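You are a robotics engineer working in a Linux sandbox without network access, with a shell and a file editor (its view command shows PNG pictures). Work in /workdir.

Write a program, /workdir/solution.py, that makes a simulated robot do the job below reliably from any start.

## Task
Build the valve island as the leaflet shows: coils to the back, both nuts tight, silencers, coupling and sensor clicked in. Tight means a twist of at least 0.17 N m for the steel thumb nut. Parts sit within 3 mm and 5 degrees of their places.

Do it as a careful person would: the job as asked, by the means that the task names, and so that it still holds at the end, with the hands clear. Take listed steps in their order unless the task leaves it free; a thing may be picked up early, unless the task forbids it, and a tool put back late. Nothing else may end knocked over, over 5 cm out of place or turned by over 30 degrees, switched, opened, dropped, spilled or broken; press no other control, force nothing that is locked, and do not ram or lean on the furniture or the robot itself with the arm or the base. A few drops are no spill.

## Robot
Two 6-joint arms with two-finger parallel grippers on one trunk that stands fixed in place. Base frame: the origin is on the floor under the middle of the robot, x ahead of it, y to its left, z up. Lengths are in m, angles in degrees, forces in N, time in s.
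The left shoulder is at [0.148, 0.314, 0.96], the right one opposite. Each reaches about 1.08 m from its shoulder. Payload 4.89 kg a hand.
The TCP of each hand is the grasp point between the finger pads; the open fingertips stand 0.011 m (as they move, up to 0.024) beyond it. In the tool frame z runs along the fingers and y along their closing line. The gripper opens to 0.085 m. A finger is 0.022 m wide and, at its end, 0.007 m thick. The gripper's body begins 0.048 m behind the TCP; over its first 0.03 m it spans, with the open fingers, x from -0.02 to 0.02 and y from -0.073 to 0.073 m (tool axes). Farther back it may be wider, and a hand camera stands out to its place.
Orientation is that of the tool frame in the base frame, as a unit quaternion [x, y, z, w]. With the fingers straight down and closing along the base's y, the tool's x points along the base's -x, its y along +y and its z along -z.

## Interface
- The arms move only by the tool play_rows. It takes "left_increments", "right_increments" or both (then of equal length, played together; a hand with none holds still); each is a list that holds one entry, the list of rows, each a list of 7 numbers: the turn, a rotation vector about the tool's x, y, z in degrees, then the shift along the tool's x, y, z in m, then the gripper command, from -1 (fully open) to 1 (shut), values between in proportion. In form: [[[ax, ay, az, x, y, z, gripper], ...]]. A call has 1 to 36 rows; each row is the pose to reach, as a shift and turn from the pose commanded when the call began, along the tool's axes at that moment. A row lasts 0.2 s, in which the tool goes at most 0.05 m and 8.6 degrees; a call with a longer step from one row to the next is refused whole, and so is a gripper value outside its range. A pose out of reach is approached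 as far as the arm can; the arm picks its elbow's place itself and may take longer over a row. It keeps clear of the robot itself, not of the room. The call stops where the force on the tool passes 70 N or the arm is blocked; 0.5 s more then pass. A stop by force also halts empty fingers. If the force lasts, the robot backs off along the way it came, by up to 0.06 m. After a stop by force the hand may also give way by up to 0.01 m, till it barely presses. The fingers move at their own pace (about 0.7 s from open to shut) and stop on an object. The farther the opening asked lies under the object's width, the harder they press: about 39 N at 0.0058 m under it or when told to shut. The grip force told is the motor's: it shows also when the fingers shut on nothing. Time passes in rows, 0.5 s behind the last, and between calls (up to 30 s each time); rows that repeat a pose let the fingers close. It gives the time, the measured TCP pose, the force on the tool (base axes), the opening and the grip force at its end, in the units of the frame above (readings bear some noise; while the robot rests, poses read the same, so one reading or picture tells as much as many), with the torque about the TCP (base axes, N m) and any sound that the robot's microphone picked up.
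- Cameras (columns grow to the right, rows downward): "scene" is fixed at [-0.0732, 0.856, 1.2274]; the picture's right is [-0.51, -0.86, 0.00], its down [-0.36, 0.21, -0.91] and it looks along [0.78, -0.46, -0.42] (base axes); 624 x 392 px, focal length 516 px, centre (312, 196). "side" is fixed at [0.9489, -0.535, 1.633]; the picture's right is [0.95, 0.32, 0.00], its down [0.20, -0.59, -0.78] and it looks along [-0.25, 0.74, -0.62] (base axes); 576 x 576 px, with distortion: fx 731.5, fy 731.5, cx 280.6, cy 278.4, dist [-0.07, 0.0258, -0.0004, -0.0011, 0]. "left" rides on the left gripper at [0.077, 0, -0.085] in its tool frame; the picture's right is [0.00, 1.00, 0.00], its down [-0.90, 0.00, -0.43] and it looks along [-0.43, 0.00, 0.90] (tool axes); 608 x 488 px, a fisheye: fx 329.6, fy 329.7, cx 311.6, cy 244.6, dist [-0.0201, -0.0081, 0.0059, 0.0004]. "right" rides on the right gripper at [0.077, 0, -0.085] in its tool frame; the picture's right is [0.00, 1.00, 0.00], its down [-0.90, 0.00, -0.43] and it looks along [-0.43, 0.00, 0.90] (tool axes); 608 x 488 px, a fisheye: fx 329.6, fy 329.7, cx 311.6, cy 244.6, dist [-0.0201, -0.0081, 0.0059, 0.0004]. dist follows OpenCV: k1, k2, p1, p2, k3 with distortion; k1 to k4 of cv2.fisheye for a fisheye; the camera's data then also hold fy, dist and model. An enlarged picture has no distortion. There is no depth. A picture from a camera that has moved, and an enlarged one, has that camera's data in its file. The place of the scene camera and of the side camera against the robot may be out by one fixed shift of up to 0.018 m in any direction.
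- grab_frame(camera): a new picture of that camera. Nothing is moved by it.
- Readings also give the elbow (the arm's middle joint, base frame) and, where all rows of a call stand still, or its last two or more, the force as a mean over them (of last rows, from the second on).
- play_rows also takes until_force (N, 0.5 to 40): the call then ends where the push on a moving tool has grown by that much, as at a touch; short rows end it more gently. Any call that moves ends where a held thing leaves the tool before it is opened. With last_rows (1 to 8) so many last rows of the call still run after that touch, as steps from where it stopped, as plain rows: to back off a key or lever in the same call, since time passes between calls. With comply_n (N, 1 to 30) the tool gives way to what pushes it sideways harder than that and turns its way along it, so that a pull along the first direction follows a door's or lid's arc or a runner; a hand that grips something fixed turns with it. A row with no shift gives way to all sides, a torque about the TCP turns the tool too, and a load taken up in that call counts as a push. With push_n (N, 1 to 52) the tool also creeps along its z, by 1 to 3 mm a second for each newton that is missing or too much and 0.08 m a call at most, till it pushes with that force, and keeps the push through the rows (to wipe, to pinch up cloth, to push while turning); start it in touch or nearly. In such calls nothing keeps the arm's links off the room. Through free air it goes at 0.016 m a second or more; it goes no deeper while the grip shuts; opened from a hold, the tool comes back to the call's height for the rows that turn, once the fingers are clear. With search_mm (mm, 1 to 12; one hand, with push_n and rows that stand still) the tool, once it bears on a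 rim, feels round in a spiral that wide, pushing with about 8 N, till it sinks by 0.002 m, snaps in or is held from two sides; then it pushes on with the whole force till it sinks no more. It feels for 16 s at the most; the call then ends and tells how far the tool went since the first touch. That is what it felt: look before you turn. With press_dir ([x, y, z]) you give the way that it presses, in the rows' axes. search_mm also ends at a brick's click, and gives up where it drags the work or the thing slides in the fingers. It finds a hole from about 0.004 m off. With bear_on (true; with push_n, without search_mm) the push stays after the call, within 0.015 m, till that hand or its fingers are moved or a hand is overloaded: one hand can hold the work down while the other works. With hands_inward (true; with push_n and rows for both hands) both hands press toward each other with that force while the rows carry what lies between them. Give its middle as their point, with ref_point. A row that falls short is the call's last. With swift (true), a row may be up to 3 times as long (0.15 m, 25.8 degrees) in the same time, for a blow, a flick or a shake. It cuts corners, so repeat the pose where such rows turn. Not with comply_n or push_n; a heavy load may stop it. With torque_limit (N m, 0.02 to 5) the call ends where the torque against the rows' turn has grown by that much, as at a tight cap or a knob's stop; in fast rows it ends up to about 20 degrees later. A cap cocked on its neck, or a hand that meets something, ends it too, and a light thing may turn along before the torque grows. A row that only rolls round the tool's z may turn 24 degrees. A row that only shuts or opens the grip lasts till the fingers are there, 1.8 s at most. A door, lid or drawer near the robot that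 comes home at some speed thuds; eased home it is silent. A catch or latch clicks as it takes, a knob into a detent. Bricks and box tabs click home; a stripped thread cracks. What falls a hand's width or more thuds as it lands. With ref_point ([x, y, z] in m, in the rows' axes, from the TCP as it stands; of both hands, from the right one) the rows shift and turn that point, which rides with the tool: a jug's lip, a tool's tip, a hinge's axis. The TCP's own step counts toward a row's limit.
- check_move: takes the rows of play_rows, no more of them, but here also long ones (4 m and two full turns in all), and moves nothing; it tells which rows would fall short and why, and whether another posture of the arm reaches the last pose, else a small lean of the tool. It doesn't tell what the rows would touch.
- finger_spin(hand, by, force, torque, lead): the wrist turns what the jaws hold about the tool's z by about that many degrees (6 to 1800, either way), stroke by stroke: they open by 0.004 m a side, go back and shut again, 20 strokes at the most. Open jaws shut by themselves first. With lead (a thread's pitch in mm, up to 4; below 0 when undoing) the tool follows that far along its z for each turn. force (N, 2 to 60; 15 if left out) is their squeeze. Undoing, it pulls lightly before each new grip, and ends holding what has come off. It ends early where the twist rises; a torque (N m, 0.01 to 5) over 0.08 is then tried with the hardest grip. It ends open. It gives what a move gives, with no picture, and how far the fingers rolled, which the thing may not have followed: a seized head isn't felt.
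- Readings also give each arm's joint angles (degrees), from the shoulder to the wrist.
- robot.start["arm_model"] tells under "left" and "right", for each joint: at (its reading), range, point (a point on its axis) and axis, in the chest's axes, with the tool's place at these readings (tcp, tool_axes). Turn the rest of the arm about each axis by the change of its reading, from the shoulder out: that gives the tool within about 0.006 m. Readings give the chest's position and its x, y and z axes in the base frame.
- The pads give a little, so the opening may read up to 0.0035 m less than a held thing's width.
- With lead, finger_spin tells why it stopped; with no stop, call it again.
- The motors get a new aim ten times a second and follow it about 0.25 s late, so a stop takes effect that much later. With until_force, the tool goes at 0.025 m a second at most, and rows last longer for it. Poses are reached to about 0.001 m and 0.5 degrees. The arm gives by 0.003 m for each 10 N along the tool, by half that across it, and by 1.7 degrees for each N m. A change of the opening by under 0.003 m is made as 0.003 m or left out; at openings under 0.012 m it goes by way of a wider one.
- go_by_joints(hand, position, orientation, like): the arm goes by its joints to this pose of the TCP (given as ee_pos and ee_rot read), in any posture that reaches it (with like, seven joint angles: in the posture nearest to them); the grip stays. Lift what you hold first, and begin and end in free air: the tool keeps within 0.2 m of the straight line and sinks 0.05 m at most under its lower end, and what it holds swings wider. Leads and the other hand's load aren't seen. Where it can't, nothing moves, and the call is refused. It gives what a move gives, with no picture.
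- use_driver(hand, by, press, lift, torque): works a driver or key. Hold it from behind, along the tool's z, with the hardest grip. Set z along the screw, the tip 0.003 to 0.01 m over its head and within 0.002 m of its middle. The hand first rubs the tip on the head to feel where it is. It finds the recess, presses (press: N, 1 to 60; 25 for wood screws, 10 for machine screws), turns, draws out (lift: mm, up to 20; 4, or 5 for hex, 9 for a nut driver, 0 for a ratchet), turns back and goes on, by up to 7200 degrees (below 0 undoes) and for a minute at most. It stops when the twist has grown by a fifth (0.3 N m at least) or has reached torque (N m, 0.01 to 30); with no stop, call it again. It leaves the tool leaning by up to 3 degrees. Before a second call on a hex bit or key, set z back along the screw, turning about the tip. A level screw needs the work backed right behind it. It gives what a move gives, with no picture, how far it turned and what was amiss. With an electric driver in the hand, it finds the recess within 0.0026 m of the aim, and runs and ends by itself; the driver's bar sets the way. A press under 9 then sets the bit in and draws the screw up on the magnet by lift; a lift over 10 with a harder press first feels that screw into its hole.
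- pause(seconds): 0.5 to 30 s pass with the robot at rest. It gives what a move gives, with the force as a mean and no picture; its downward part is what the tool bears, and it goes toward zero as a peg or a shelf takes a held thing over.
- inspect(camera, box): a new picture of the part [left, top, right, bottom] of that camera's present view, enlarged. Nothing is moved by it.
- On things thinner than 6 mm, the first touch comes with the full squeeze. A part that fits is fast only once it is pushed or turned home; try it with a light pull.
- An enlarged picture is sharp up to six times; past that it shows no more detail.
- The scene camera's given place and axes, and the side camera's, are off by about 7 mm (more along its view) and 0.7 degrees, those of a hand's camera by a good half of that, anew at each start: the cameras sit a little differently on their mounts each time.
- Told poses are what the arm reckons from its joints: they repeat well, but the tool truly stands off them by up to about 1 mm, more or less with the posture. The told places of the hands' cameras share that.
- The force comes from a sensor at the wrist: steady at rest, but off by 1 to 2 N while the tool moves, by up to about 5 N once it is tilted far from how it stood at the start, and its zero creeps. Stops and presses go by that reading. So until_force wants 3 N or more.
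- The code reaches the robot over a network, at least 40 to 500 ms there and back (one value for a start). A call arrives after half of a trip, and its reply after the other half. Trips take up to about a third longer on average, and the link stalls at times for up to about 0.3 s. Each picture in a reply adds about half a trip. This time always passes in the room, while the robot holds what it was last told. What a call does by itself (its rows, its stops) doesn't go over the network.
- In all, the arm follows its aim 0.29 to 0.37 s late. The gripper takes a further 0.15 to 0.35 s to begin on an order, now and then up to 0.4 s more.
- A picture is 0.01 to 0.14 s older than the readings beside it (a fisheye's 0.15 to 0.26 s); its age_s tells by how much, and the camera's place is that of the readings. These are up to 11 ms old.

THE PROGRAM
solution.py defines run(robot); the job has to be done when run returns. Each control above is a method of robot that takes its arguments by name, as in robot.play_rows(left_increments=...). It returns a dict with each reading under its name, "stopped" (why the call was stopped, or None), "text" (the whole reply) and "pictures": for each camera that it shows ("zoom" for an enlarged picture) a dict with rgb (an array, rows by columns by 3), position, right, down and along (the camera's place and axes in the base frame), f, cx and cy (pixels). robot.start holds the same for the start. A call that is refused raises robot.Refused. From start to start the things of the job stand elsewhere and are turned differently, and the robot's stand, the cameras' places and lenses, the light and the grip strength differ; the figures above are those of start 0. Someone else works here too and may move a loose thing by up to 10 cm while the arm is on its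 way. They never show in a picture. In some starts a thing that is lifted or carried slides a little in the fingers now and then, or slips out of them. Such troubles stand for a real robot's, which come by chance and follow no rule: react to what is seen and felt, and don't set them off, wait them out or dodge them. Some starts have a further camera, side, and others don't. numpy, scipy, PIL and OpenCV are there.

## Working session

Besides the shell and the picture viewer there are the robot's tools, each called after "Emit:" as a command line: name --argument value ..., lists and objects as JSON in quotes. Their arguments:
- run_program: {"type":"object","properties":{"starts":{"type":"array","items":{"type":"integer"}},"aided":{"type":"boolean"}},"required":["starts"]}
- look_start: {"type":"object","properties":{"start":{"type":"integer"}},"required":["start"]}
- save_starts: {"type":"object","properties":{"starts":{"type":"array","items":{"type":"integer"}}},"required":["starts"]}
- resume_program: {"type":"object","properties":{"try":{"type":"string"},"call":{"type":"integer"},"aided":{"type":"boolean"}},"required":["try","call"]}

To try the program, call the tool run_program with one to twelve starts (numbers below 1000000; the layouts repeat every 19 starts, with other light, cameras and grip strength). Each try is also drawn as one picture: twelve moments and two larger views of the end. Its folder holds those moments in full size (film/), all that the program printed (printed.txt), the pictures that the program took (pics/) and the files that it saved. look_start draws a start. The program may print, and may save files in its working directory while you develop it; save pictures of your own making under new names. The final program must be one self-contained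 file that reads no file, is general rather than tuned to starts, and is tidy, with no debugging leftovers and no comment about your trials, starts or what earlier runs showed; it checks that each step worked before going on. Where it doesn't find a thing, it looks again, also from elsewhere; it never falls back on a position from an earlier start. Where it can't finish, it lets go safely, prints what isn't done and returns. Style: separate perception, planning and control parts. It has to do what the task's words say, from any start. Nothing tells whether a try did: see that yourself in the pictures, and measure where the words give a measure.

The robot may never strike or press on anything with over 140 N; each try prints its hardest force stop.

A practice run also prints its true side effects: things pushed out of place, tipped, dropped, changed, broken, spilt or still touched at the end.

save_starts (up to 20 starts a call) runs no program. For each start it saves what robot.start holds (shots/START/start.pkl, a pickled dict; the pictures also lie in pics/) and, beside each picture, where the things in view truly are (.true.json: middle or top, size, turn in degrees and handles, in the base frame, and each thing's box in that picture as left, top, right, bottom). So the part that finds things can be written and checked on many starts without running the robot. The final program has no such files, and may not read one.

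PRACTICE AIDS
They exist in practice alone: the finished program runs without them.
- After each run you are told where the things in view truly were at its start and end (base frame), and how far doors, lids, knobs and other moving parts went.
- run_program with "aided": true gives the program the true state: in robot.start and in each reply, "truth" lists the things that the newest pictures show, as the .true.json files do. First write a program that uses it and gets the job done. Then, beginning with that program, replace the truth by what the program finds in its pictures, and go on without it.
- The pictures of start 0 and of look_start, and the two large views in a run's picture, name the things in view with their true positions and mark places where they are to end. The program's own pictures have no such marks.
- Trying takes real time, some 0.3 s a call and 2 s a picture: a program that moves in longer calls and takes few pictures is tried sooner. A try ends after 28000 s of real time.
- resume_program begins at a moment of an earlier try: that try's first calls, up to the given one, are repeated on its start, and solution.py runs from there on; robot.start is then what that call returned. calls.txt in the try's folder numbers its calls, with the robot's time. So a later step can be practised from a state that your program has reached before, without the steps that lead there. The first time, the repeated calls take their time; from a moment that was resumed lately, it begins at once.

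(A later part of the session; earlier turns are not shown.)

Emit:
run_program --starts '[13314,13315,13317,13304,13307,13310,13302,13300]' --aided false

```text
start 13314: the program ran to its end; ended at 1687 s after 531 calls; force stops 0; side effects: none; picture: runs/031_start13314/film.png
truly, at the start (base frame, m): valve gasket middle [0.468, 0.509, 0.722], turned -56.0 degrees; blue valve middle [0.858, 0.209, 0.74], turned -20.0 degrees; valve gasket middle [0.547, 0.437, 0.736], turned -36.0 degrees; red valve middle [0.381, 0.563, 0.74], turned -50.0 degrees; valve gasket middle [0.591, 0.405, 0.736], turned -42.0 degrees; yellow valve middle [0.79, 0.276, 0.74], turned 127.0 degrees; valve gasket middle [0.625, 0.366, 0.736], turned -45.0 degrees; green valve middle [0.451, 0.757, 0.74], turned -39.0 degrees; hold down bar middle [0.729, 0.561, 0.725], turned 136.0 degrees; steel thumb nut middle [0.697, 0.371, 0.728], turned -108.0 degrees; steel thumb nut middle [0.585, 0.313, 0.728], turned 157.0 degrees; exhaust silencer middle [0.677, 0.288, 0.741], turned -137.0 degrees; exhaust silencer middle [0.637, 0.301, 0.741], turned 71.0 degrees; supply coupling middle [0.501, 0.613, 0.739], turned 35.0 degrees; pressure sensor middle [0.559, 0.661, 0.742], turned -115.0 degrees; clamp arm middle [0.308, 0.725, 0.727], turned -45.0 degrees
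truly, at the end (base frame, m): valve gasket middle [0.669, 0.524, 0.756], turned -45.0 degrees; blue valve middle [0.643, 0.562, 0.778], turned -45.0 degrees; valve gasket middle [0.636, 0.556, 0.756], turned -45.0 degrees; red valve middle [0.676, 0.531, 0.778], turned -45.0 degrees; valve gasket middle [0.732, 0.46, 0.756], turned -45.0 degrees; yellow valve middle [0.707, 0.499, 0.778], turned -45.0 degrees; valve gasket middle [0.701, 0.492, 0.756], turned -45.0 degrees; green valve middle [0.739, 0.466, 0.778], turned -45.0 degrees; hold down bar middle [0.684, 0.508, 0.797], turned 135.0 degrees; steel thumb nut middle [0.761, 0.431, 0.81], turned -27.0 degrees; steel thumb nut middle [0.608, 0.584, 0.81], turned -130.0 degrees; exhaust silencer middle [0.77, 0.391, 0.763], turned -166.0 degrees; exhaust silencer middle [0.801, 0.422, 0.763], turned 19.0 degrees; supply coupling middle [0.568, 0.593, 0.761], turned -44.0 degrees; pressure sensor middle [0.599, 0.624, 0.764], turned -46.0 degrees; leaflet middle [0.789, 0.685, 0.863], turned -47.0 degrees
coupling: stopped in row 9 (left hand): the held thing left the tool; the commanded pose is now the measured one
coupling: the fingers did not close on the coupling as planned
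coupling: the fingers did not close on the coupling as planned

start 13315: the program ran to its end; ended at 1508 s after 467 calls; force stops 0; side effects: none; picture: runs/031_start13315/film.png
truly, at the start (base frame, m): valve gasket middle [0.488, 0.469, 0.731], turned -53.0 degrees; blue valve middle [0.608, 0.302, 0.74], turned -137.0 degrees; valve gasket middle [0.553, 0.441, 0.736], turned -45.0 degrees; red valve middle [0.369, 0.661, 0.74], turned -146.0 degrees; valve gasket middle [0.583, 0.398, 0.736], turned -44.0 degrees; yellow valve middle [0.721, 0.247, 0.74], turned -102.0 degrees; valve gasket middle [0.626, 0.368, 0.736], turned -45.0 degrees; green valve middle [0.461, 0.612, 0.74], turned -101.0 degrees; hold down bar middle [0.723, 0.593, 0.725], turned 125.0 degrees; steel thumb nut middle [0.839, 0.242, 0.728], turned 97.0 degrees; steel thumb nut middle [0.801, 0.322, 0.728], turned 172.0 degrees; exhaust silencer middle [0.695, 0.392, 0.741], turned -52.0 degrees; exhaust silencer middle [0.723, 0.327, 0.741], turned 13.0 degrees; supply coupling middle [0.451, 0.503, 0.739], turned -33.0 degrees; pressure sensor middle [0.564, 0.848, 0.742], turned -99.0 degrees; leaflet middle [0.849, 0.656, 0.863], turned -48.0 degrees
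truly, at the end (base frame, m): valve gasket middle [0.733, 0.46, 0.756], turned 135.0 degrees; blue valve middle [0.643, 0.562, 0.778], turned -45.0 degrees; valve gasket middle [0.668, 0.523, 0.756], turned -45.0 degrees; red valve middle [0.676, 0.53, 0.778], turned -45.0 degrees; valve gasket middle [0.637, 0.555, 0.756], turned -45.0 degrees; yellow valve middle [0.707, 0.498, 0.778], turned -45.0 degrees; valve gasket middle [0.7, 0.492, 0.756], turned -45.0 degrees; green valve middle [0.739, 0.467, 0.778], turned -45.0 degrees; hold down bar middle [0.684, 0.508, 0.797], turned 135.0 degrees; steel thumb nut middle [0.608, 0.584, 0.81], turned -172.0 degrees; steel thumb nut middle [0.761, 0.431, 0.81], turned 172.0 degrees; exhaust silencer middle [0.801, 0.422, 0.763], turned -104.0 degrees; exhaust silencer middle [0.77, 0.391, 0.763], turned 75.0 degrees; supply coupling middle [0.568, 0.593, 0.761], turned 17.0 degrees; pressure sensor middle [0.599, 0.624, 0.764], turned -107.0 degrees; leaflet middle [0.849, 0.656, 0.863], turned -48.0 degrees
coupling: the coupling is not where it was seen
coupling: the fingers did not close on the coupling as planned

start 13317: the program ran to its end; ended at 1442 s after 447 calls; force stops 0; side effects: none; picture: runs/031_start13317/film.png
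truly, at the start (base frame, m): valve gasket middle [0.495, 0.457, 0.733], turned -44.0 degrees; blue valve middle [0.809, 0.229, 0.74], turned -76.0 degrees; valve gasket middle [0.554, 0.441, 0.736], turned -44.0 degrees; red valve middle [0.454, 0.637, 0.74], turned 98.0 degrees; valve gasket middle [0.682, 0.354, 0.722], turned -45.0 degrees; yellow valve middle [1.022, 0.398, 0.74], turned -25.0 degrees; valve gasket middle [0.629, 0.369, 0.736], turned -49.0 degrees; green valve middle [0.476, 0.533, 0.74], turned 103.0 degrees; hold down bar middle [0.717, 0.603, 0.725], turned -48.0 degrees; steel thumb nut middle [0.888, 0.294, 0.728], turned 22.0 degrees; steel thumb nut middle [1.034, 0.511, 0.728], turned 115.0 degrees; exhaust silencer middle [0.639, 0.435, 0.741], turned -45.0 degrees; exhaust silencer middle [0.71, 0.301, 0.741], turned -127.0 degrees; supply coupling middle [0.67, 0.866, 0.739], turned 25.0 degrees; pressure sensor middle [0.519, 0.666, 0.742], turned -47.0 degrees; clamp arm middle [0.308, 0.725, 0.727], turned -45.0 degrees
truly, at the end (base frame, m): valve gasket middle [0.732, 0.46, 0.756], turned -45.0 degrees; blue valve middle [0.643, 0.562, 0.778], turned -45.0 degrees; valve gasket middle [0.7, 0.492, 0.756], turned -45.0 degrees; red valve middle [0.675, 0.531, 0.778], turned -45.0 degrees; valve gasket middle [0.637, 0.556, 0.756], turned -45.0 degrees; yellow valve middle [0.707, 0.498, 0.778], turned -44.0 degrees; valve gasket middle [0.669, 0.524, 0.756], turned -45.0 degrees; green valve middle [0.739, 0.467, 0.778], turned -45.0 degrees; hold down bar middle [0.684, 0.508, 0.797], turned -45.0 degrees; steel thumb nut middle [0.608, 0.584, 0.81], turned -153.0 degrees; steel thumb nut middle [0.761, 0.431, 0.81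], turned -138.0 degrees; exhaust silencer middle [0.77, 0.391, 0.763], turned 15.0 degrees; exhaust silencer middle [0.801, 0.422, 0.763], turned -45.0 degrees; supply coupling middle [0.568, 0.593, 0.761], turned 71.0 degrees; pressure sensor middle [0.599, 0.624, 0.764], turned -45.0 degrees; leaflet middle [0.835, 0.676, 0.863], turned -43.0 degrees
blue valve: the fingers did not close on the blue valve as planned

start 13304: the program ran to its end; ended at 1388 s after 424 calls; force stops 0; side effects: none; picture: runs/031_start13304/film.png
truly, at the start (base frame, m): valve gasket middle [0.447, 0.437, 0.725], turned -47.0 degrees; blue valve middle [0.716, 0.245, 0.74], turned -80.0 degrees; valve gasket middle [0.482, 0.369, 0.736], turned -52.0 degrees; red valve middle [0.38, 0.579, 0.74], turned -67.0 degrees; valve gasket middle [0.524, 0.338, 0.736], turned -49.0 degrees; yellow valve middle [0.634, 0.157, 0.74], turned 47.0 degrees; valve gasket middle [0.557, 0.253, 0.722], turned -58.0 degrees; green valve middle [0.359, 0.681, 0.74], turned -27.0 degrees; hold down bar middle [0.706, 0.518, 0.725], turned -46.0 degrees; steel thumb nut middle [0.816, 0.221, 0.728], turned 123.0 degrees; steel thumb nut middle [0.639, 0.519, 0.728], turned 88.0 degrees; exhaust silencer middle [0.59, 0.532, 0.749], turned 50.0 degrees; exhaust silencer middle [0.619, 0.322, 0.741], turned 128.0 degrees; supply coupling middle [0.395, 0.462, 0.739], turned -104.0 degrees; pressure sensor middle [0.427, 0.51, 0.742], turned 56.0 degrees; clamp arm middle [0.237, 0.654, 0.727], turned -45.0 degrees
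truly, at the end (base frame, m): valve gasket middle [0.662, 0.389, 0.756], turned -45.0 degrees; blue valve middle [0.573, 0.491, 0.778], turned -46.0 degrees; valve gasket middle [0.598, 0.453, 0.756], turned -45.0 degrees; red valve middle [0.605, 0.459, 0.778], turned -45.0 degrees; valve gasket middle [0.567, 0.485, 0.756], turned -45.0 degrees; yellow valve middle [0.636, 0.427, 0.778], turned -46.0 degrees; valve gasket middle [0.63, 0.421, 0.756], turned -45.0 degrees; green valve middle [0.669, 0.396, 0.778], turned -45.0 degrees; hold down bar middle [0.615, 0.437, 0.797], turned -45.0 degrees; steel thumb nut middle [0.537, 0.513, 0.81], turned -143.0 degrees; steel thumb nut middle [0.69, 0.361, 0.809], turned -28.0 degrees; exhaust silencer middle [0.699, 0.32, 0.763], turned -51.0 degrees; exhaust silencer middle [0.73, 0.351, 0.763], turned 76.0 degrees; supply coupling middle [0.497, 0.522, 0.761], turned -159.0 degrees; pressure sensor middle [0.528, 0.554, 0.764], turned 136.0 degrees; leaflet middle [0.79, 0.58, 0.863], turned -44.0 degrees

start 13307: the program ran to its end; ended at 1418 s after 434 calls; force stops 0; side effects: none; picture: runs/031_start13307/film.png
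truly, at the start (base frame, m): valve gasket middle [0.44, 0.443, 0.724], turned -37.0 degrees; blue valve middle [0.953, 0.379, 0.74], turned 105.0 degrees; valve gasket middle [0.489, 0.379, 0.736], turned -40.0 degrees; red valve middle [0.414, 0.51, 0.74], turned 91.0 degrees; valve gasket middle [0.519, 0.334, 0.736], turned -45.0 degrees; yellow valve middle [0.743, 0.198, 0.74], turned 143.0 degrees; valve gasket middle [0.608, 0.292, 0.722], turned -44.0 degrees; green valve middle [0.398, 0.622, 0.74], turned 145.0 degrees; hold down bar middle [0.697, 0.482, 0.725], turned -47.0 degrees; steel thumb nut middle [0.83, 0.22, 0.728], turned 55.0 degrees; steel thumb nut middle [0.635, 0.24, 0.728], turned 141.0 degrees; exhaust silencer middle [0.606, 0.514, 0.749], turned -167.0 degrees; exhaust silencer middle [0.633, 0.177, 0.741], turned -10.0 degrees; supply coupling middle [0.521, 0.589, 0.739], turned 143.0 degrees; pressure sensor middle [0.55, 0.412, 0.742], turned -138.0 degrees; leaflet middle [0.733, 0.63, 0.863], turned -43.0 degrees
truly, at the end (base frame, m): valve gasket middle [0.661, 0.39, 0.756], turned -45.0 degrees; blue valve middle [0.573, 0.491, 0.778], turned -45.0 degrees; valve gasket middle [0.598, 0.453, 0.756], turned -45.0 degrees; red valve middle [0.605, 0.46, 0.778], turned -45.0 degrees; valve gasket middle [0.566, 0.485, 0.756], turned -45.0 degrees; yellow valve middle [0.636, 0.428, 0.778], turned -45.0 degrees; valve gasket middle [0.63, 0.421, 0.756], turned -45.0 degrees; green valve middle [0.668, 0.396, 0.778], turned -45.0 degrees; hold down bar middle [0.614, 0.438, 0.797], turned -45.0 degrees; steel thumb nut middle [0.537, 0.513, 0.81], turned 112.0 degrees; steel thumb nut middle [0.69, 0.361, 0.81], turned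 -131.0 degrees; exhaust silencer middle [0.699, 0.32, 0.763], turned 137.0 degrees; exhaust silencer middle [0.73, 0.352, 0.763], turned 75.0 degrees; supply coupling middle [0.497, 0.523, 0.761], turned 80.0 degrees; pressure sensor middle [0.528, 0.554, 0.764], turned -104.0 degrees; leaflet middle [0.733, 0.63, 0.863], turned -43.0 degrees

start 13310: the program ran to its end; ended at 1644 s after 472 calls; force stops 0; side effects: none; picture: runs/031_start13310/film.png
truly, at the start (base frame, m): valve gasket middle [0.51, 0.505, 0.725], turned -54.0 degrees; blue valve middle [0.682, 0.329, 0.74], turned 161.0 degrees; valve gasket middle [0.542, 0.462, 0.725], turned -41.0 degrees; red valve middle [0.436, 0.617, 0.74], turned 167.0 degrees; valve gasket middle [0.59, 0.405, 0.736], turned -45.0 degrees; yellow valve middle [0.84, 0.368, 0.74], turned -141.0 degrees; valve gasket middle [0.625, 0.368, 0.736], turned -50.0 degrees; green valve middle [0.337, 0.656, 0.74], turned -85.0 degrees; hold down bar middle [0.724, 0.597, 0.725], turned -38.0 degrees; steel thumb nut middle [0.82, 0.323, 0.728], turned 52.0 degrees; steel thumb nut middle [0.974, 0.324, 0.728], turned 22.0 degrees; exhaust silencer middle [0.852, 0.217, 0.741], turned -49.0 degrees; exhaust silencer middle [0.866, 0.291, 0.741], turned -139.0 degrees; supply coupling middle [0.421, 0.501, 0.739], turned -35.0 degrees; pressure sensor middle [0.461, 0.55, 0.742], turned 92.0 degrees; clamp arm middle [0.308, 0.725, 0.727], turned -45.0 degrees
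truly, at the end (base frame, m): valve gasket middle [0.733, 0.46, 0.756], turned 135.0 degrees; blue valve middle [0.643, 0.562, 0.778], turned -45.0 degrees; valve gasket middle [0.637, 0.555, 0.756], turned -45.0 degrees; red valve middle [0.675, 0.531, 0.778], turned -45.0 degrees; valve gasket middle [0.701, 0.492, 0.756], turned -45.0 degrees; yellow valve middle [0.707, 0.498, 0.778], turned -45.0 degrees; valve gasket middle [0.669, 0.524, 0.756], turned -45.0 degrees; green valve middle [0.739, 0.467, 0.778], turned -45.0 degrees; hold down bar middle [0.685, 0.508, 0.797], turned -45.0 degrees; steel thumb nut middle [0.608, 0.584, 0.81], turned 136.0 degrees; steel thumb nut middle [0.761, 0.431, 0.809], turned 9.0 degrees; exhaust silencer middle [0.77, 0.391, 0.763], turned 14.0 degrees; exhaust silencer middle [0.801, 0.422, 0.763], turned -165.0 degrees; supply coupling middle [0.568, 0.593, 0.761], turned -41.0 degrees; pressure sensor middle [0.599, 0.624, 0.764], turned 77.0 degrees; leaflet middle [0.808, 0.698, 0.863], turned -42.0 degrees
hold-down bar: the fingers did not close on the hold-down bar as planned

start 13302: the program ran to its end; ended at 1416 s after 436 calls; force stops 0; side effects: none; picture: runs/031_start13302/film.png
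truly, at the start (base frame, m): valve gasket middle [0.511, 0.508, 0.724], turned -57.0 degrees; blue valve middle [0.783, 0.267, 0.74], turned 140.0 degrees; valve gasket middle [0.545, 0.437, 0.736], turned -38.0 degrees; red valve middle [0.378, 0.594, 0.74], turned -128.0 degrees; valve gasket middle [0.594, 0.411, 0.736], turned -51.0 degrees; yellow valve middle [0.687, 0.311, 0.74], turned 156.0 degrees; valve gasket middle [0.618, 0.332, 0.724], turned -63.0 degrees; green valve middle [0.444, 0.638, 0.74], turned 167.0 degrees; hold down bar middle [0.731, 0.59, 0.725], turned -40.0 degrees; steel thumb nut middle [0.777, 0.189, 0.728], turned 62.0 degrees; steel thumb nut middle [1.013, 0.51, 0.728], turned 4.0 degrees; exhaust silencer middle [0.908, 0.274, 0.741], turned -20.0 degrees; exhaust silencer middle [0.706, 0.386, 0.741], turned 142.0 degrees; supply coupling middle [0.436, 0.786, 0.739], turned 123.0 degrees; pressure sensor middle [0.546, 0.804, 0.742], turned -138.0 degrees
truly, at the end (base frame, m): valve gasket middle [0.732, 0.459, 0.756], turned 135.0 degrees; blue valve middle [0.643, 0.562, 0.778], turned -45.0 degrees; valve gasket middle [0.637, 0.555, 0.756], turned -45.0 degrees; red valve middle [0.675, 0.53, 0.778], turned -45.0 degrees; valve gasket middle [0.669, 0.524, 0.756], turned -45.0 degrees; yellow valve middle [0.708, 0.498, 0.778], turned -45.0 degrees; valve gasket middle [0.701, 0.492, 0.756], turned -45.0 degrees; green valve middle [0.739, 0.467, 0.778], turned -45.0 degrees; hold down bar middle [0.684, 0.508, 0.797], turned -45.0 degrees; steel thumb nut middle [0.608, 0.584, 0.81], turned 51.0 degrees; steel thumb nut middle [0.761, 0.431, 0.81], turned -23.0 degrees; exhaust silencer middle [0.77, 0.391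, 0.763], turned -44.0 degrees; exhaust silencer middle [0.801, 0.422, 0.763], turned 77.0 degrees; supply coupling middle [0.568, 0.593, 0.761], turned 82.0 degrees; pressure sensor middle [0.599, 0.624, 0.764], turned -45.0 degrees; leaflet middle [0.827, 0.681, 0.863], turned -44.0 degrees

start 13300: the program ran to its end; ended at 1277 s after 406 calls; force stops 0; side effects: none; picture: runs/031_start13300/film.png
truly, at the start (base frame, m): valve gasket middle [0.491, 0.506, 0.722], turned -45.0 degrees; blue valve middle [0.843, 0.302, 0.74], turned 175.0 degrees; valve gasket middle [0.569, 0.454, 0.735], turned -49.0 degrees; red valve middle [0.436, 0.638, 0.74], turned -144.0 degrees; valve gasket middle [0.588, 0.402, 0.736], turned -40.0 degrees; yellow valve middle [0.763, 0.242, 0.74], turned 104.0 degrees; valve gasket middle [0.646, 0.351, 0.724], turned -46.0 degrees; green valve middle [0.524, 0.658, 0.74], turned 12.0 degrees; hold down bar middle [0.725, 0.627, 0.725], turned -41.0 degrees; steel thumb nut middle [0.722, 0.291, 0.728], turned 180.0 degrees; steel thumb nut middle [0.832, 0.184, 0.728], turned -105.0 degrees; exhaust silencer middle [0.643, 0.276, 0.741], turned 118.0 degrees; exhaust silencer middle [0.679, 0.312, 0.741], turned 111.0 degrees; supply coupling middle [0.638, 0.438, 0.739], turned 138.0 degrees; pressure sensor middle [0.613, 0.799, 0.742], turned -134.0 degrees; clamp arm middle [0.308, 0.725, 0.727], turned -45.0 degrees
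truly, at the end (base frame, m): valve gasket middle [0.637, 0.556, 0.756], turned -45.0 degrees; blue valve middle [0.643, 0.563, 0.778], turned -45.0 degrees; valve gasket middle [0.7, 0.492, 0.756], turned -45.0 degrees; red valve middle [0.675, 0.53, 0.778], turned -45.0 degrees; valve gasket middle [0.669, 0.524, 0.756], turned -45.0 degrees; yellow valve middle [0.707, 0.499, 0.778], turned -44.0 degrees; valve gasket middle [0.732, 0.46, 0.756], turned -45.0 degrees; green valve middle [0.739, 0.467, 0.778], turned -45.0 degrees; hold down bar middle [0.684, 0.508, 0.797], turned -45.0 degrees; steel thumb nut middle [0.761, 0.431, 0.809], turned 168.0 degrees; steel thumb nut middle [0.608, 0.584, 0.81], turned -10.0 degrees; exhaust silencer middle [0.77, 0.391, 0.763], turned 71.0 degrees; exhaust silencer middle [0.801, 0.422, 0.763], turned 75.0 degrees; supply coupling middle [0.568, 0.593, 0.761], turned 70.0 degrees; pressure sensor middle [0.599, 0.624, 0.764], turned -46.0 degrees; leaflet middle [0.834, 0.676, 0.863], turned -45.0 degrees
```

```bash
cd /workdir; for d in runs/031_*; do echo "== $d"; cat $d/printed.txt; grep -c -i click $d/calls.txt; grep -i -c thud $d/calls.txt; grep -n finger_spin $d/calls.txt | tail -4 | cut -c1-260; done
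```

```text
== runs/031_start13300
0
0
380:380 1134.0 s finger_spin
384:384 1185.0 s finger_spin
388:388 1207.8 s finger_spin
392:392 1229.4 s finger_spin
== runs/031_start13302
0
0
410:410 1259.0 s finger_spin
414:414 1294.3 s finger_spin
418:418 1343.6 s finger_spin
422:422 1365.2 s finger_spin
== runs/031_start13304
0
0
398:398 1274.3 s finger_spin
402:402 1299.8 s finger_spin
406:406 1321.5 s finger_spin
410:410 1342.8 s finger_spin
== runs/031_start13307
0
0
408:408 1262.6 s finger_spin
412:412 1310.2 s finger_spin
416:416 1347.2 s finger_spin
420:420 1368.2 s finger_spin
== runs/031_start13310
hold-down bar: the fingers did not close on the hold-down bar as planned
0
0
446:446 1494.5 s finger_spin
450:450 1543.5 s finger_spin
454:454 1567.9 s finger_spin
458:458 1591.0 s finger_spin
== runs/031_start13314
coupling: stopped in row 9 (left hand): the held thing left the tool; the commanded pose is now the measured one
coupling: the fingers did not close on the coupling as planned
coupling: the fingers did not close on the coupling as planned
0
0
505:505 1538.0 s finger_spin
509:509 1596.3 s finger_spin
513:513 1618.1 s finger_spin
517:517 1639.6 s finger_spin
== runs/031_start13315
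coupling: the coupling is not where it was seen
coupling: the fingers did not close on the coupling as planned
0
0
441:441 1376.3 s finger_spin
445:445 1414.6 s finger_spin
449:449 1437.0 s finger_spin
453:453 1459.4 s finger_spin
== runs/031_start13317
blue valve: the fingers did not close on the blue valve as planned
0
0
421:421 1298.7 s finger_spin
425:425 1345.7 s finger_spin
429:429 1370.2 s finger_spin
433:433 1392.2 s finger_spin
```

View /workdir/runs/031_start13314/film.png

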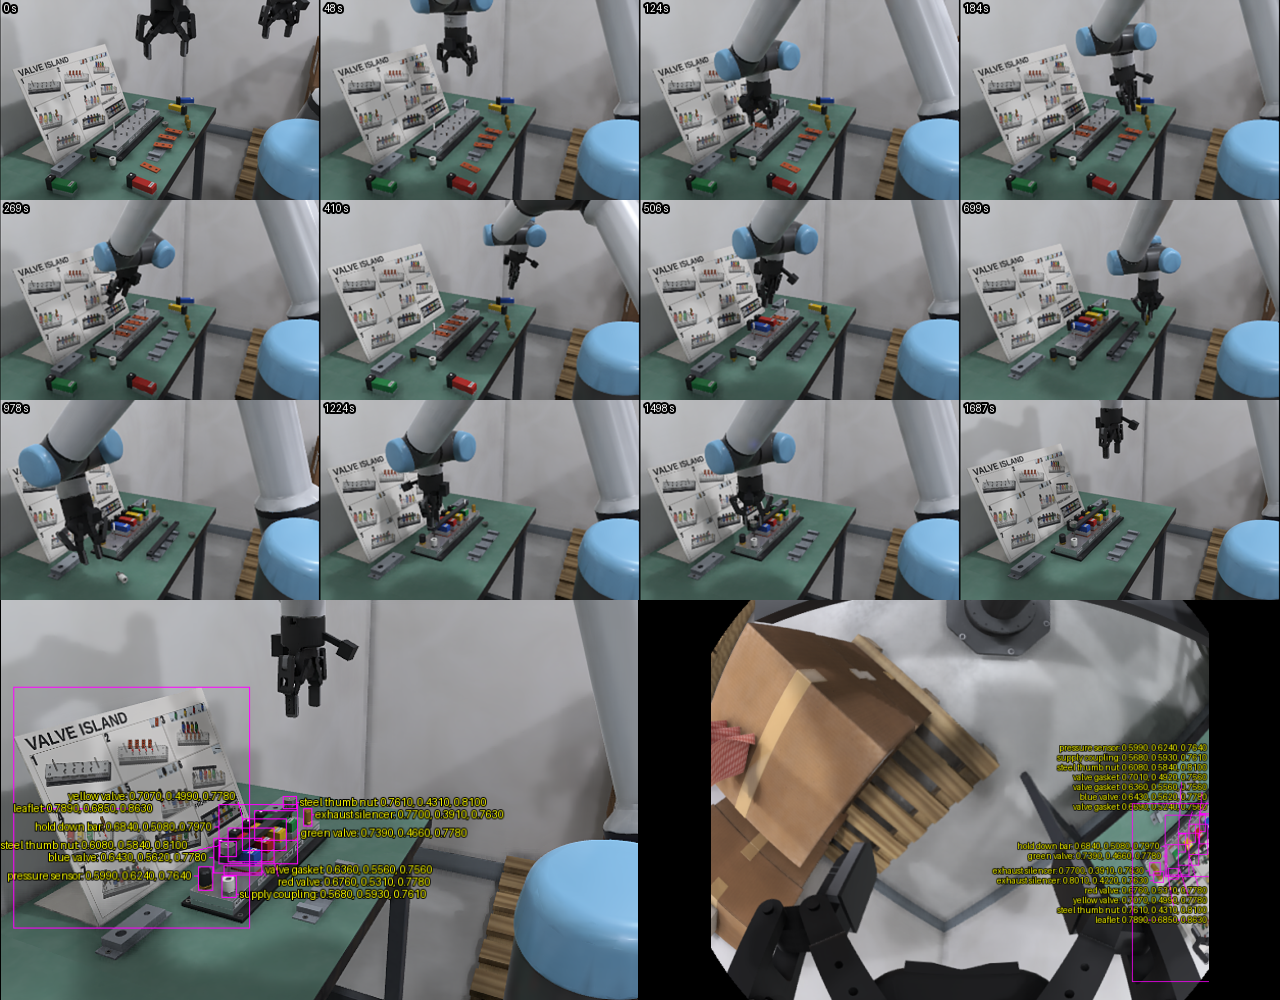

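```bash
cd /workdir && grep -n -E "def tighten|def spin|def screw|def press_home|click|finger_spin|TIGHT" solution.py; sed -n "$(grep -n 'def tighten' solution.py | cut -d: -f1),+45p" solution.py; sed -n "$(grep -n 'finger_spin' solution.py | head -1 | cut -d: -f1 | awk '{print $1-8}'),+25p" solution.py
```

```text
1971:    def spin(self, turns, torque, pitch):
1974:        reply = ask(self.robot, "finger_spin", hand=self.side, by=angle, torque=torque, lead=pitch / MM)
2346:    def click_in(self, part, place):
2359:            raise Trouble(f"the {place.name} does not click in")
2388:            self.click_in(part, place)
2391:    def screw_down(self, nut, distance):
2406:    def tighten(self):
    def tighten(self):
        """Runs the nuts down by turns, since one alone would lever the bar up at its other end."""
        nuts, history = sorted((part for part in self.scene.parts if part.kind is NUTS), key=lambda nut: nut.gap), []

        def step():
            nuts.reverse()
            nut, other = nuts
            turns, tight = self.screw_down(nut, max(nut.gap - min(other.gap - PITCH / 2, 1.5 * PITCH), PITCH))
            history.append((nut, tight))
            return turns < 0.15 and history[-3:] == [(nut, True), (other, True), (nut, True)]

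        if not self.persist("tightening", step, 22):
            raise Trouble("the nuts do not come tight")

    def let_go(self):
        """Sets down what is still held, and takes the hand out of close quarters."""
        arm, part = self.arm, self.held
        if part and not self.grips():
            self.held, part.last_seen = None, carry(arm.pose @ self.in_hand, part.kind.shape.centre)
        if self.obstacles().room(arm.commanded, self.body(), 8 * MM) < 8 * MM:
            arm.feel(self.obstacles().way_out(arm.commanded, self.body()), 3 * TOUCH_FORCE, gently=0)
        if self.held:
            self.set_down(plan_rest(part.kind, self.in_hand, self.width, self.obstacles(), arm.pose))

    def persist(self, task, step, tries):
        """Calls the step until it is done or keeps failing alike. After trouble the hand is freed first."""
        troubles = [None]
        for _ in range(tries):
            try:
                if troubles[-1]:
                    self.let_go()
                if step():
                    return True
                troubles.append(None)
            except FAILURES as trouble:
                print(f"{task}: {trouble}")
                troubles.append(str(trouble))
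                if troubles[-5:] == troubles[-1:] * 5:
                    break
        self.let_go()
        return False

    def build_in(self, place):
        """Does one step of the leaflet. What has fallen on the manifold is seen to first."""
        arm, scene = self.arm, self.scene


    def set_opening(self, opening):
        self.asked_opening = opening
        self.play([self.commanded] * 3)

    def spin(self, turns, torque, pitch):
        """Screws down what lies between the fingers. Returns the turns made and whether the torque was reached."""
        angle = float(np.clip(360 * turns, 6, 1800))
        reply = ask(self.robot, "finger_spin", hand=self.side, by=angle, torque=torque, lead=pitch / MM)
        stopped = self.note(reply)
        self.asked_opening = self.opening
        return reply.get("fingers rolled", 0) / 360, "rose to the torque" in (stopped or "")


# ======================================================================================
# The job: getting about and looking
# ======================================================================================

BENCH_HEIGHT = 0.72
PARKING = (0.42, -0.14, 1.14)
FAR_LOOKS = ((0, 0, 0.31), (-90, -15, 0.3), (0, -25, 0.24), (90, -15, 0.3), (0, 22, 0.29))
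NEAR_LOOKS = ((-45, -90), (0, 0), (45, 90))
SURVEY_LOOKS = ((-300, -70, -15), (-290, 170, 0), (-100, 120, 0), (100, 120, 0), (290, 170, 0), (300, -70, -15),
                (100, -90, -20), (-100, -90, -20))
ALL_FLOORS = (BENCH, BENCH + 12, 0, 14, 38)
```

Emit:
run_program --starts '[15201,15203,15205,15206,15209,15211,15213,15216]' --aided false

```text
start 15201: the program ran to its end; ended at 1446 s after 456 calls; force stops 0; side effects: none; picture: runs/032_start15201/film.png
truly, at the start (base frame, m): valve gasket middle [0.483, 0.503, 0.722], turned -60.0 degrees; blue valve middle [0.724, 0.318, 0.74], turned 43.0 degrees; valve gasket middle [0.559, 0.447, 0.736], turned -29.0 degrees; red valve middle [0.439, 0.577, 0.74], turned -133.0 degrees; valve gasket middle [0.59, 0.404, 0.736], turned -45.0 degrees; yellow valve middle [0.996, 0.454, 0.74], turned -140.0 degrees; valve gasket middle [0.666, 0.357, 0.722], turned -37.0 degrees; green valve middle [0.582, 0.854, 0.74], turned -39.0 degrees; hold down bar middle [0.742, 0.571, 0.725], turned -50.0 degrees; steel thumb nut middle [0.793, 0.244, 0.728], turned -161.0 degrees; steel thumb nut middle [0.812, 0.3, 0.728], turned 41.0 degrees; exhaust silencer middle [0.784, 0.33, 0.741], turned 104.0 degrees; exhaust silencer middle [0.934, 0.331, 0.741], turned -123.0 degrees; supply coupling middle [0.435, 0.668, 0.739], turned -122.0 degrees; pressure sensor middle [0.503, 0.633, 0.742], turned 18.0 degrees; piston sensor middle [0.356, 0.879, 0.756], turned -45.0 degrees
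truly, at the end (base frame, m): valve gasket middle [0.733, 0.46, 0.756], turned 136.0 degrees; blue valve middle [0.643, 0.562, 0.778], turned -45.0 degrees; valve gasket middle [0.701, 0.492, 0.756], turned -45.0 degrees; red valve middle [0.675, 0.531, 0.778], turned -45.0 degrees; valve gasket middle [0.669, 0.524, 0.756], turned -45.0 degrees; yellow valve middle [0.707, 0.499, 0.778], turned -45.0 degrees; valve gasket middle [0.637, 0.555, 0.756], turned -45.0 degrees; green valve middle [0.74, 0.467, 0.778], turned -45.0 degrees; hold down bar middle [0.685, 0.508, 0.797], turned -45.0 degrees; steel thumb nut middle [0.761, 0.431, 0.809], turned 165.0 degrees; steel thumb nut middle [0.608, 0.584, 0.81], turned -47.0 degrees; exhaust silencer middle [0.77, 0.391, 0.763], turned 75.0 degrees; exhaust silencer middle [0.801, 0.422, 0.763], turned -166.0 degrees; supply coupling middle [0.568, 0.593, 0.761], turned -162.0 degrees; pressure sensor middle [0.599, 0.624, 0.764], turned 75.0 degrees; leaflet middle [0.824, 0.687, 0.863], turned -47.0 degrees
gasket 3: the gasket slipped out of the fingers
left nut: the fingers did not close on the thumb nut as planned

start 15203: the program ran to its end; ended at 1246 s after 408 calls; force stops 0; side effects: none; picture: runs/032_start15203/film.png
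truly, at the start (base frame, m): valve gasket middle [0.494, 0.533, 0.722], turned -51.0 degrees; blue valve middle [0.874, 0.302, 0.74], turned 121.0 degrees; valve gasket middle [0.529, 0.464, 0.725], turned -48.0 degrees; red valve middle [0.477, 0.627, 0.74], turned -114.0 degrees; valve gasket middle [0.586, 0.431, 0.725], turned -44.0 degrees; yellow valve middle [0.717, 0.292, 0.74], turned 84.0 degrees; valve gasket middle [0.626, 0.368, 0.736], turned -45.0 degrees; green valve middle [0.553, 0.346, 0.74], turned 56.0 degrees; hold down bar middle [0.762, 0.585, 0.725], turned -45.0 degrees; steel thumb nut middle [0.693, 0.389, 0.728], turned -98.0 degrees; steel thumb nut middle [0.623, 0.291, 0.728], turned 76.0 degrees; exhaust silencer middle [0.775, 0.239, 0.741], turned 108.0 degrees; exhaust silencer middle [0.846, 0.203, 0.741], turned 127.0 degrees; supply coupling middle [0.401, 0.527, 0.739], turned -103.0 degrees; pressure sensor middle [0.822, 0.466, 0.742], turned 14.0 degrees
truly, at the end (base frame, m): valve gasket middle [0.637, 0.556, 0.756], turned 135.0 degrees; blue valve middle [0.644, 0.562, 0.778], turned -45.0 degrees; valve gasket middle [0.7, 0.491, 0.756], turned -45.0 degrees; red valve middle [0.675, 0.53, 0.778], turned -45.0 degrees; valve gasket middle [0.732, 0.46, 0.756], turned -45.0 degrees; yellow valve middle [0.707, 0.499, 0.778], turned -45.0 degrees; valve gasket middle [0.669, 0.524, 0.756], turned -45.0 degrees; green valve middle [0.739, 0.467, 0.778], turned -46.0 degrees; hold down bar middle [0.685, 0.508, 0.797], turned -45.0 degrees; steel thumb nut middle [0.761, 0.431, 0.81], turned 77.0 degrees; steel thumb nut middle [0.608, 0.584, 0.81], turned 146.0 degrees; exhaust silencer middle [0.801, 0.422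, 0.763], turned 76.0 degrees; exhaust silencer middle [0.77, 0.391, 0.763], turned -165.0 degrees; supply coupling middle [0.568, 0.593, 0.761], turned -166.0 degrees; pressure sensor middle [0.599, 0.624, 0.764], turned 77.0 degrees; leaflet middle [0.802, 0.704, 0.863], turned -43.0 degrees

start 15205: the program ran to its end; ended at 1370 s after 435 calls; force stops 0; side effects: none; picture: runs/032_start15205/film.png
truly, at the start (base frame, m): valve gasket middle [0.453, 0.44, 0.724], turned -48.0 degrees; blue valve middle [0.717, 0.143, 0.74], turned 112.0 degrees; valve gasket middle [0.482, 0.371, 0.736], turned -45.0 degrees; red valve middle [0.346, 0.565, 0.74], turned -50.0 degrees; valve gasket middle [0.521, 0.333, 0.736], turned -39.0 degrees; yellow valve middle [0.628, 0.323, 0.74], turned 44.0 degrees; valve gasket middle [0.577, 0.28, 0.724], turned -40.0 degrees; green valve middle [0.391, 0.474, 0.74], turned -82.0 degrees; hold down bar middle [0.707, 0.485, 0.725], turned 142.0 degrees; steel thumb nut middle [0.873, 0.459, 0.728], turned 65.0 degrees; steel thumb nut middle [0.741, 0.243, 0.728], turned -112.0 degrees; exhaust silencer middle [0.759, 0.341, 0.741], turned 85.0 degrees; exhaust silencer middle [0.832, 0.191, 0.741], turned 172.0 degrees; supply coupling middle [0.447, 0.548, 0.739], turned 146.0 degrees; pressure sensor middle [0.516, 0.598, 0.742], turned 32.0 degrees; clamp arm middle [0.237, 0.654, 0.727], turned -45.0 degrees
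truly, at the end (base frame, m): valve gasket middle [0.63, 0.421, 0.756], turned -45.0 degrees; blue valve middle [0.573, 0.491, 0.778], turned -45.0 degrees; valve gasket middle [0.598, 0.453, 0.756], turned -45.0 degrees; red valve middle [0.604, 0.46, 0.778], turned -45.0 degrees; valve gasket middle [0.566, 0.485, 0.756], turned -45.0 degrees; yellow valve middle [0.636, 0.427, 0.778], turned -45.0 degrees; valve gasket middle [0.662, 0.389, 0.756], turned -45.0 degrees; green valve middle [0.669, 0.396, 0.778], turned -45.0 degrees; hold down bar middle [0.614, 0.437, 0.797], turned 135.0 degrees; steel thumb nut middle [0.69, 0.361, 0.81], turned -3.0 degrees; steel thumb nut middle [0.537, 0.513, 0.81], turned -58.0 degrees; exhaust silencer middle [0.699, 0.32, 0.763], turned 78.0 degrees; exhaust silencer middle [0.73, 0.351, 0.763], turned 135.0 degrees; supply coupling middle [0.497, 0.523, 0.761], turned 70.0 degrees; pressure sensor middle [0.528, 0.554, 0.764], turned 133.0 degrees; leaflet middle [0.717, 0.656, 0.863], turned -44.0 degrees

start 15206: the program ran to its end; ended at 1259 s after 398 calls; force stops 0; side effects: none; picture: runs/032_start15206/film.png
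truly, at the start (base frame, m): valve gasket middle [0.503, 0.467, 0.735], turned -48.0 degrees; blue valve middle [0.803, 0.313, 0.74], turned 168.0 degrees; valve gasket middle [0.537, 0.424, 0.735], turned -47.0 degrees; red valve middle [0.493, 0.626, 0.74], turned -15.0 degrees; valve gasket middle [0.601, 0.416, 0.736], turned -44.0 degrees; yellow valve middle [0.689, 0.31, 0.74], turned 69.0 degrees; valve gasket middle [0.626, 0.368, 0.736], turned -45.0 degrees; green valve middle [0.383, 0.565, 0.74], turned 56.0 degrees; hold down bar middle [0.708, 0.623, 0.725], turned -44.0 degrees; steel thumb nut middle [0.703, 0.382, 0.728], turned 24.0 degrees; steel thumb nut middle [0.791, 0.196, 0.728], turned -179.0 degrees; exhaust silencer middle [0.879, 0.378, 0.741], turned 165.0 degrees; exhaust silencer middle [0.909, 0.313, 0.741], turned 29.0 degrees; supply coupling middle [0.48, 0.724, 0.73], turned 129.0 degrees; pressure sensor middle [0.442, 0.509, 0.742], turned -81.0 degrees; clamp arm middle [0.308, 0.725, 0.727], turned -45.0 degrees
truly, at the end (base frame, m): valve gasket middle [0.732, 0.46, 0.756], turned -45.0 degrees; blue valve middle [0.643, 0.562, 0.778], turned -45.0 degrees; valve gasket middle [0.701, 0.492, 0.756], turned -45.0 degrees; red valve middle [0.675, 0.53, 0.778], turned -45.0 degrees; valve gasket middle [0.669, 0.524, 0.756], turned -45.0 degrees; yellow valve middle [0.707, 0.498, 0.778], turned -45.0 degrees; valve gasket middle [0.637, 0.555, 0.756], turned -45.0 degrees; green valve middle [0.739, 0.467, 0.778], turned -45.0 degrees; hold down bar middle [0.684, 0.508, 0.797], turned -45.0 degrees; steel thumb nut middle [0.761, 0.431, 0.81], turned 177.0 degrees; steel thumb nut middle [0.608, 0.584, 0.81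], turned -90.0 degrees; exhaust silencer middle [0.801, 0.422, 0.763], turned 135.0 degrees; exhaust silencer middle [0.77, 0.391, 0.763], turned 17.0 degrees; supply coupling middle [0.568, 0.593, 0.761], turned -39.0 degrees; pressure sensor middle [0.599, 0.624, 0.764], turned 17.0 degrees; leaflet middle [0.849, 0.669, 0.863], turned -44.0 degrees

start 15209: the program ran to its end; ended at 1414 s after 416 calls; force stops 0; side effects: none; picture: runs/032_start15209/film.png
truly, at the start (base frame, m): valve gasket middle [0.507, 0.453, 0.732], turned -38.0 degrees; blue valve middle [1.03, 0.423, 0.74], turned 134.0 degrees; valve gasket middle [0.575, 0.463, 0.732], turned -44.0 degrees; red valve middle [0.48, 0.59, 0.74], turned 111.0 degrees; valve gasket middle [0.585, 0.399, 0.736], turned -51.0 degrees; yellow valve middle [0.809, 0.326, 0.74], turned -38.0 degrees; valve gasket middle [0.63, 0.374, 0.736], turned -28.0 degrees; green valve middle [0.424, 0.736, 0.74], turned -9.0 degrees; hold down bar middle [0.762, 0.586, 0.725], turned -45.0 degrees; steel thumb nut middle [0.819, 0.219, 0.728], turned -9.0 degrees; steel thumb nut middle [0.892, 0.278, 0.728], turned -118.0 degrees; exhaust silencer middle [0.697, 0.307, 0.741], turned 89.0 degrees; exhaust silencer middle [0.946, 0.326, 0.741], turned 64.0 degrees; supply coupling middle [0.753, 0.521, 0.747], turned -49.0 degrees; pressure sensor middle [0.524, 0.682, 0.742], turned 179.0 degrees; clamp arm middle [0.308, 0.725, 0.727], turned -45.0 degrees
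truly, at the end (base frame, m): valve gasket middle [0.732, 0.46, 0.756], turned -45.0 degrees; blue valve middle [0.643, 0.563, 0.778], turned -45.0 degrees; valve gasket middle [0.668, 0.523, 0.756], turned -45.0 degrees; red valve middle [0.675, 0.531, 0.778], turned -45.0 degrees; valve gasket middle [0.7, 0.491, 0.756], turned -45.0 degrees; yellow valve middle [0.707, 0.499, 0.778], turned -45.0 degrees; valve gasket middle [0.636, 0.556, 0.756], turned -45.0 degrees; green valve middle [0.738, 0.467, 0.778], turned -45.0 degrees; hold down bar middle [0.684, 0.508, 0.797], turned -45.0 degrees; steel thumb nut middle [0.608, 0.584, 0.81], turned 118.0 degrees; steel thumb nut middle [0.761, 0.431, 0.81], turned -53.0 degrees; exhaust silencer middle [0.801, 0.422, 0.763], turned 76.0 degrees; exhaust silencer middle [0.77, 0.391, 0.763], turned 16.0 degrees; supply coupling middle [0.568, 0.593, 0.761], turned -40.0 degrees; pressure sensor middle [0.599, 0.624, 0.764], turned -104.0 degrees; leaflet middle [0.874, 0.627, 0.863], turned -47.0 degrees

start 15211: the program ran to its end; ended at 1268 s after 414 calls; force stops 0; side effects: none; picture: runs/032_start15211/film.png
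truly, at the start (base frame, m): valve gasket middle [0.468, 0.508, 0.722], turned -42.0 degrees; blue valve middle [0.824, 0.224, 0.74], turned 80.0 degrees; valve gasket middle [0.531, 0.423, 0.733], turned -50.0 degrees; red valve middle [0.446, 0.741, 0.74], turned -147.0 degrees; valve gasket middle [0.516, 0.48, 0.736], turned -46.0 degrees; yellow valve middle [0.728, 0.342, 0.74], turned 60.0 degrees; valve gasket middle [0.597, 0.385, 0.725], turned -45.0 degrees; green valve middle [0.427, 0.588, 0.74], turned -98.0 degrees; hold down bar middle [0.756, 0.585, 0.725], turned -47.0 degrees; steel thumb nut middle [0.905, 0.316, 0.728], turned 117.0 degrees; steel thumb nut middle [0.831, 0.382, 0.728], turned 140.0 degrees; exhaust silencer middle [0.627, 0.458, 0.741], turned 136.0 degrees; exhaust silencer middle [0.652, 0.301, 0.741], turned -7.0 degrees; supply coupling middle [0.545, 0.671, 0.739], turned -21.0 degrees; pressure sensor middle [0.48, 0.819, 0.742], turned -99.0 degrees
truly, at the end (base frame, m): valve gasket middle [0.701, 0.492, 0.756], turned -45.0 degrees; blue valve middle [0.643, 0.562, 0.778], turned -45.0 degrees; valve gasket middle [0.668, 0.523, 0.756], turned -45.0 degrees; red valve middle [0.675, 0.53, 0.778], turned -45.0 degrees; valve gasket middle [0.732, 0.461, 0.756], turned -45.0 degrees; yellow valve middle [0.707, 0.498, 0.778], turned -46.0 degrees; valve gasket middle [0.637, 0.556, 0.756], turned -45.0 degrees; green valve middle [0.739, 0.466, 0.778], turned -45.0 degrees; hold down bar middle [0.685, 0.508, 0.797], turned -45.0 degrees; steel thumb nut middle [0.761, 0.431, 0.81], turned 162.0 degrees; steel thumb nut middle [0.608, 0.584, 0.81], turned -174.0 degrees; exhaust silencer middle [0.801, 0.422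, 0.763], turned 76.0 degrees; exhaust silencer middle [0.77, 0.391, 0.763], turned 75.0 degrees; supply coupling middle [0.568, 0.593, 0.761], turned -42.0 degrees; pressure sensor middle [0.599, 0.624, 0.764], turned -105.0 degrees; leaflet middle [0.802, 0.699, 0.863], turned -42.0 degrees
blue valve: the fingers did not close on the blue valve as planned

start 15213: the program ran to its end; ended at 1513 s after 441 calls; force stops 0; side effects: none; picture: runs/032_start15213/film.png
truly, at the start (base frame, m): valve gasket middle [0.512, 0.472, 0.736], turned -52.0 degrees; blue valve middle [0.766, 0.317, 0.74], turned -125.0 degrees; valve gasket middle [0.549, 0.435, 0.736], turned -40.0 degrees; red valve middle [0.468, 0.578, 0.74], turned -113.0 degrees; valve gasket middle [0.592, 0.409, 0.736], turned -43.0 degrees; yellow valve middle [0.996, 0.447, 0.74], turned 145.0 degrees; valve gasket middle [0.658, 0.333, 0.722], turned -47.0 degrees; green valve middle [0.474, 0.677, 0.74], turned -126.0 degrees; hold down bar middle [0.741, 0.581, 0.725], turned 145.0 degrees; steel thumb nut middle [0.861, 0.352, 0.728], turned -34.0 degrees; steel thumb nut middle [0.877, 0.227, 0.728], turned -96.0 degrees; exhaust silencer middle [0.855, 0.47, 0.741], turned -62.0 degrees; exhaust silencer middle [0.842, 0.412, 0.741], turned 148.0 degrees; supply coupling middle [0.597, 0.811, 0.739], turned -157.0 degrees; pressure sensor middle [0.425, 0.735, 0.742], turned 85.0 degrees; leaflet middle [0.844, 0.667, 0.863], turned -45.0 degrees
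truly, at the end (base frame, m): valve gasket middle [0.668, 0.524, 0.756], turned -45.0 degrees; blue valve middle [0.643, 0.563, 0.778], turned -45.0 degrees; valve gasket middle [0.637, 0.556, 0.756], turned -44.0 degrees; red valve middle [0.676, 0.531, 0.778], turned -45.0 degrees; valve gasket middle [0.7, 0.492, 0.756], turned -45.0 degrees; yellow valve middle [0.707, 0.499, 0.778], turned -44.0 degrees; valve gasket middle [0.731, 0.46, 0.756], turned -45.0 degrees; green valve middle [0.739, 0.467, 0.778], turned -45.0 degrees; hold down bar middle [0.684, 0.508, 0.797], turned 135.0 degrees; steel thumb nut middle [0.761, 0.431, 0.81], turned -14.0 degrees; steel thumb nut middle [0.608, 0.584, 0.81], turned -40.0 degrees; exhaust silencer middle [0.801, 0.422, 0.763], turned -105.0 degrees; exhaust silencer middle [0.77, 0.391, 0.763], turned 134.0 degrees; supply coupling middle [0.568, 0.593, 0.761], turned 134.0 degrees; pressure sensor middle [0.599, 0.624, 0.764], turned 136.0 degrees; leaflet middle [0.844, 0.667, 0.863], turned -45.0 degrees
hold-down bar: stopped in row 5 (left hand): the held thing left the tool; the commanded pose is now the measured one

start 15216: the program ran to its end; ended at 1343 s after 419 calls; force stops 0; side effects: none; picture: runs/032_start15216/film.png
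truly, at the start (base frame, m): valve gasket middle [0.49, 0.457, 0.732], turned -48.0 degrees; blue valve middle [0.865, 0.338, 0.74], turned -166.0 degrees; valve gasket middle [0.544, 0.435, 0.736], turned -51.0 degrees; red valve middle [0.497, 0.579, 0.74], turned -122.0 degrees; valve gasket middle [0.601, 0.414, 0.736], turned -43.0 degrees; yellow valve middle [0.71, 0.293, 0.74], turned 123.0 degrees; valve gasket middle [0.623, 0.363, 0.736], turned -41.0 degrees; green valve middle [0.473, 0.694, 0.74], turned 85.0 degrees; hold down bar middle [0.765, 0.562, 0.725], turned -41.0 degrees; steel thumb nut middle [0.711, 0.362, 0.728], turned -51.0 degrees; steel thumb nut middle [0.85, 0.263, 0.728], turned -180.0 degrees; exhaust silencer middle [1.05, 0.415, 0.741], turned -97.0 degrees; exhaust silencer middle [0.65, 0.301, 0.741], turned 162.0 degrees; supply coupling middle [0.599, 0.829, 0.739], turned -23.0 degrees; pressure sensor middle [0.582, 0.508, 0.742], turned -167.0 degrees; clamp arm middle [0.308, 0.725, 0.727], turned -45.0 degrees
truly, at the end (base frame, m): valve gasket middle [0.669, 0.524, 0.756], turned -45.0 degrees; blue valve middle [0.643, 0.562, 0.778], turned -45.0 degrees; valve gasket middle [0.732, 0.46, 0.756], turned -45.0 degrees; red valve middle [0.675, 0.53, 0.778], turned -45.0 degrees; valve gasket middle [0.701, 0.492, 0.756], turned -45.0 degrees; yellow valve middle [0.707, 0.499, 0.778], turned -45.0 degrees; valve gasket middle [0.637, 0.555, 0.756], turned -45.0 degrees; green valve middle [0.739, 0.467, 0.778], turned -45.0 degrees; hold down bar middle [0.685, 0.508, 0.797], turned -45.0 degrees; steel thumb nut middle [0.761, 0.431, 0.81], turned 12.0 degrees; steel thumb nut middle [0.608, 0.584, 0.81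], turned -156.0 degrees; exhaust silencer middle [0.77, 0.391, 0.763], turned -104.0 degrees; exhaust silencer middle [0.801, 0.422, 0.763], turned 135.0 degrees; supply coupling middle [0.568, 0.593, 0.761], turned -107.0 degrees; pressure sensor middle [0.599, 0.624, 0.764], turned -101.0 degrees; leaflet middle [0.866, 0.637, 0.863], turned -46.0 degrees
```

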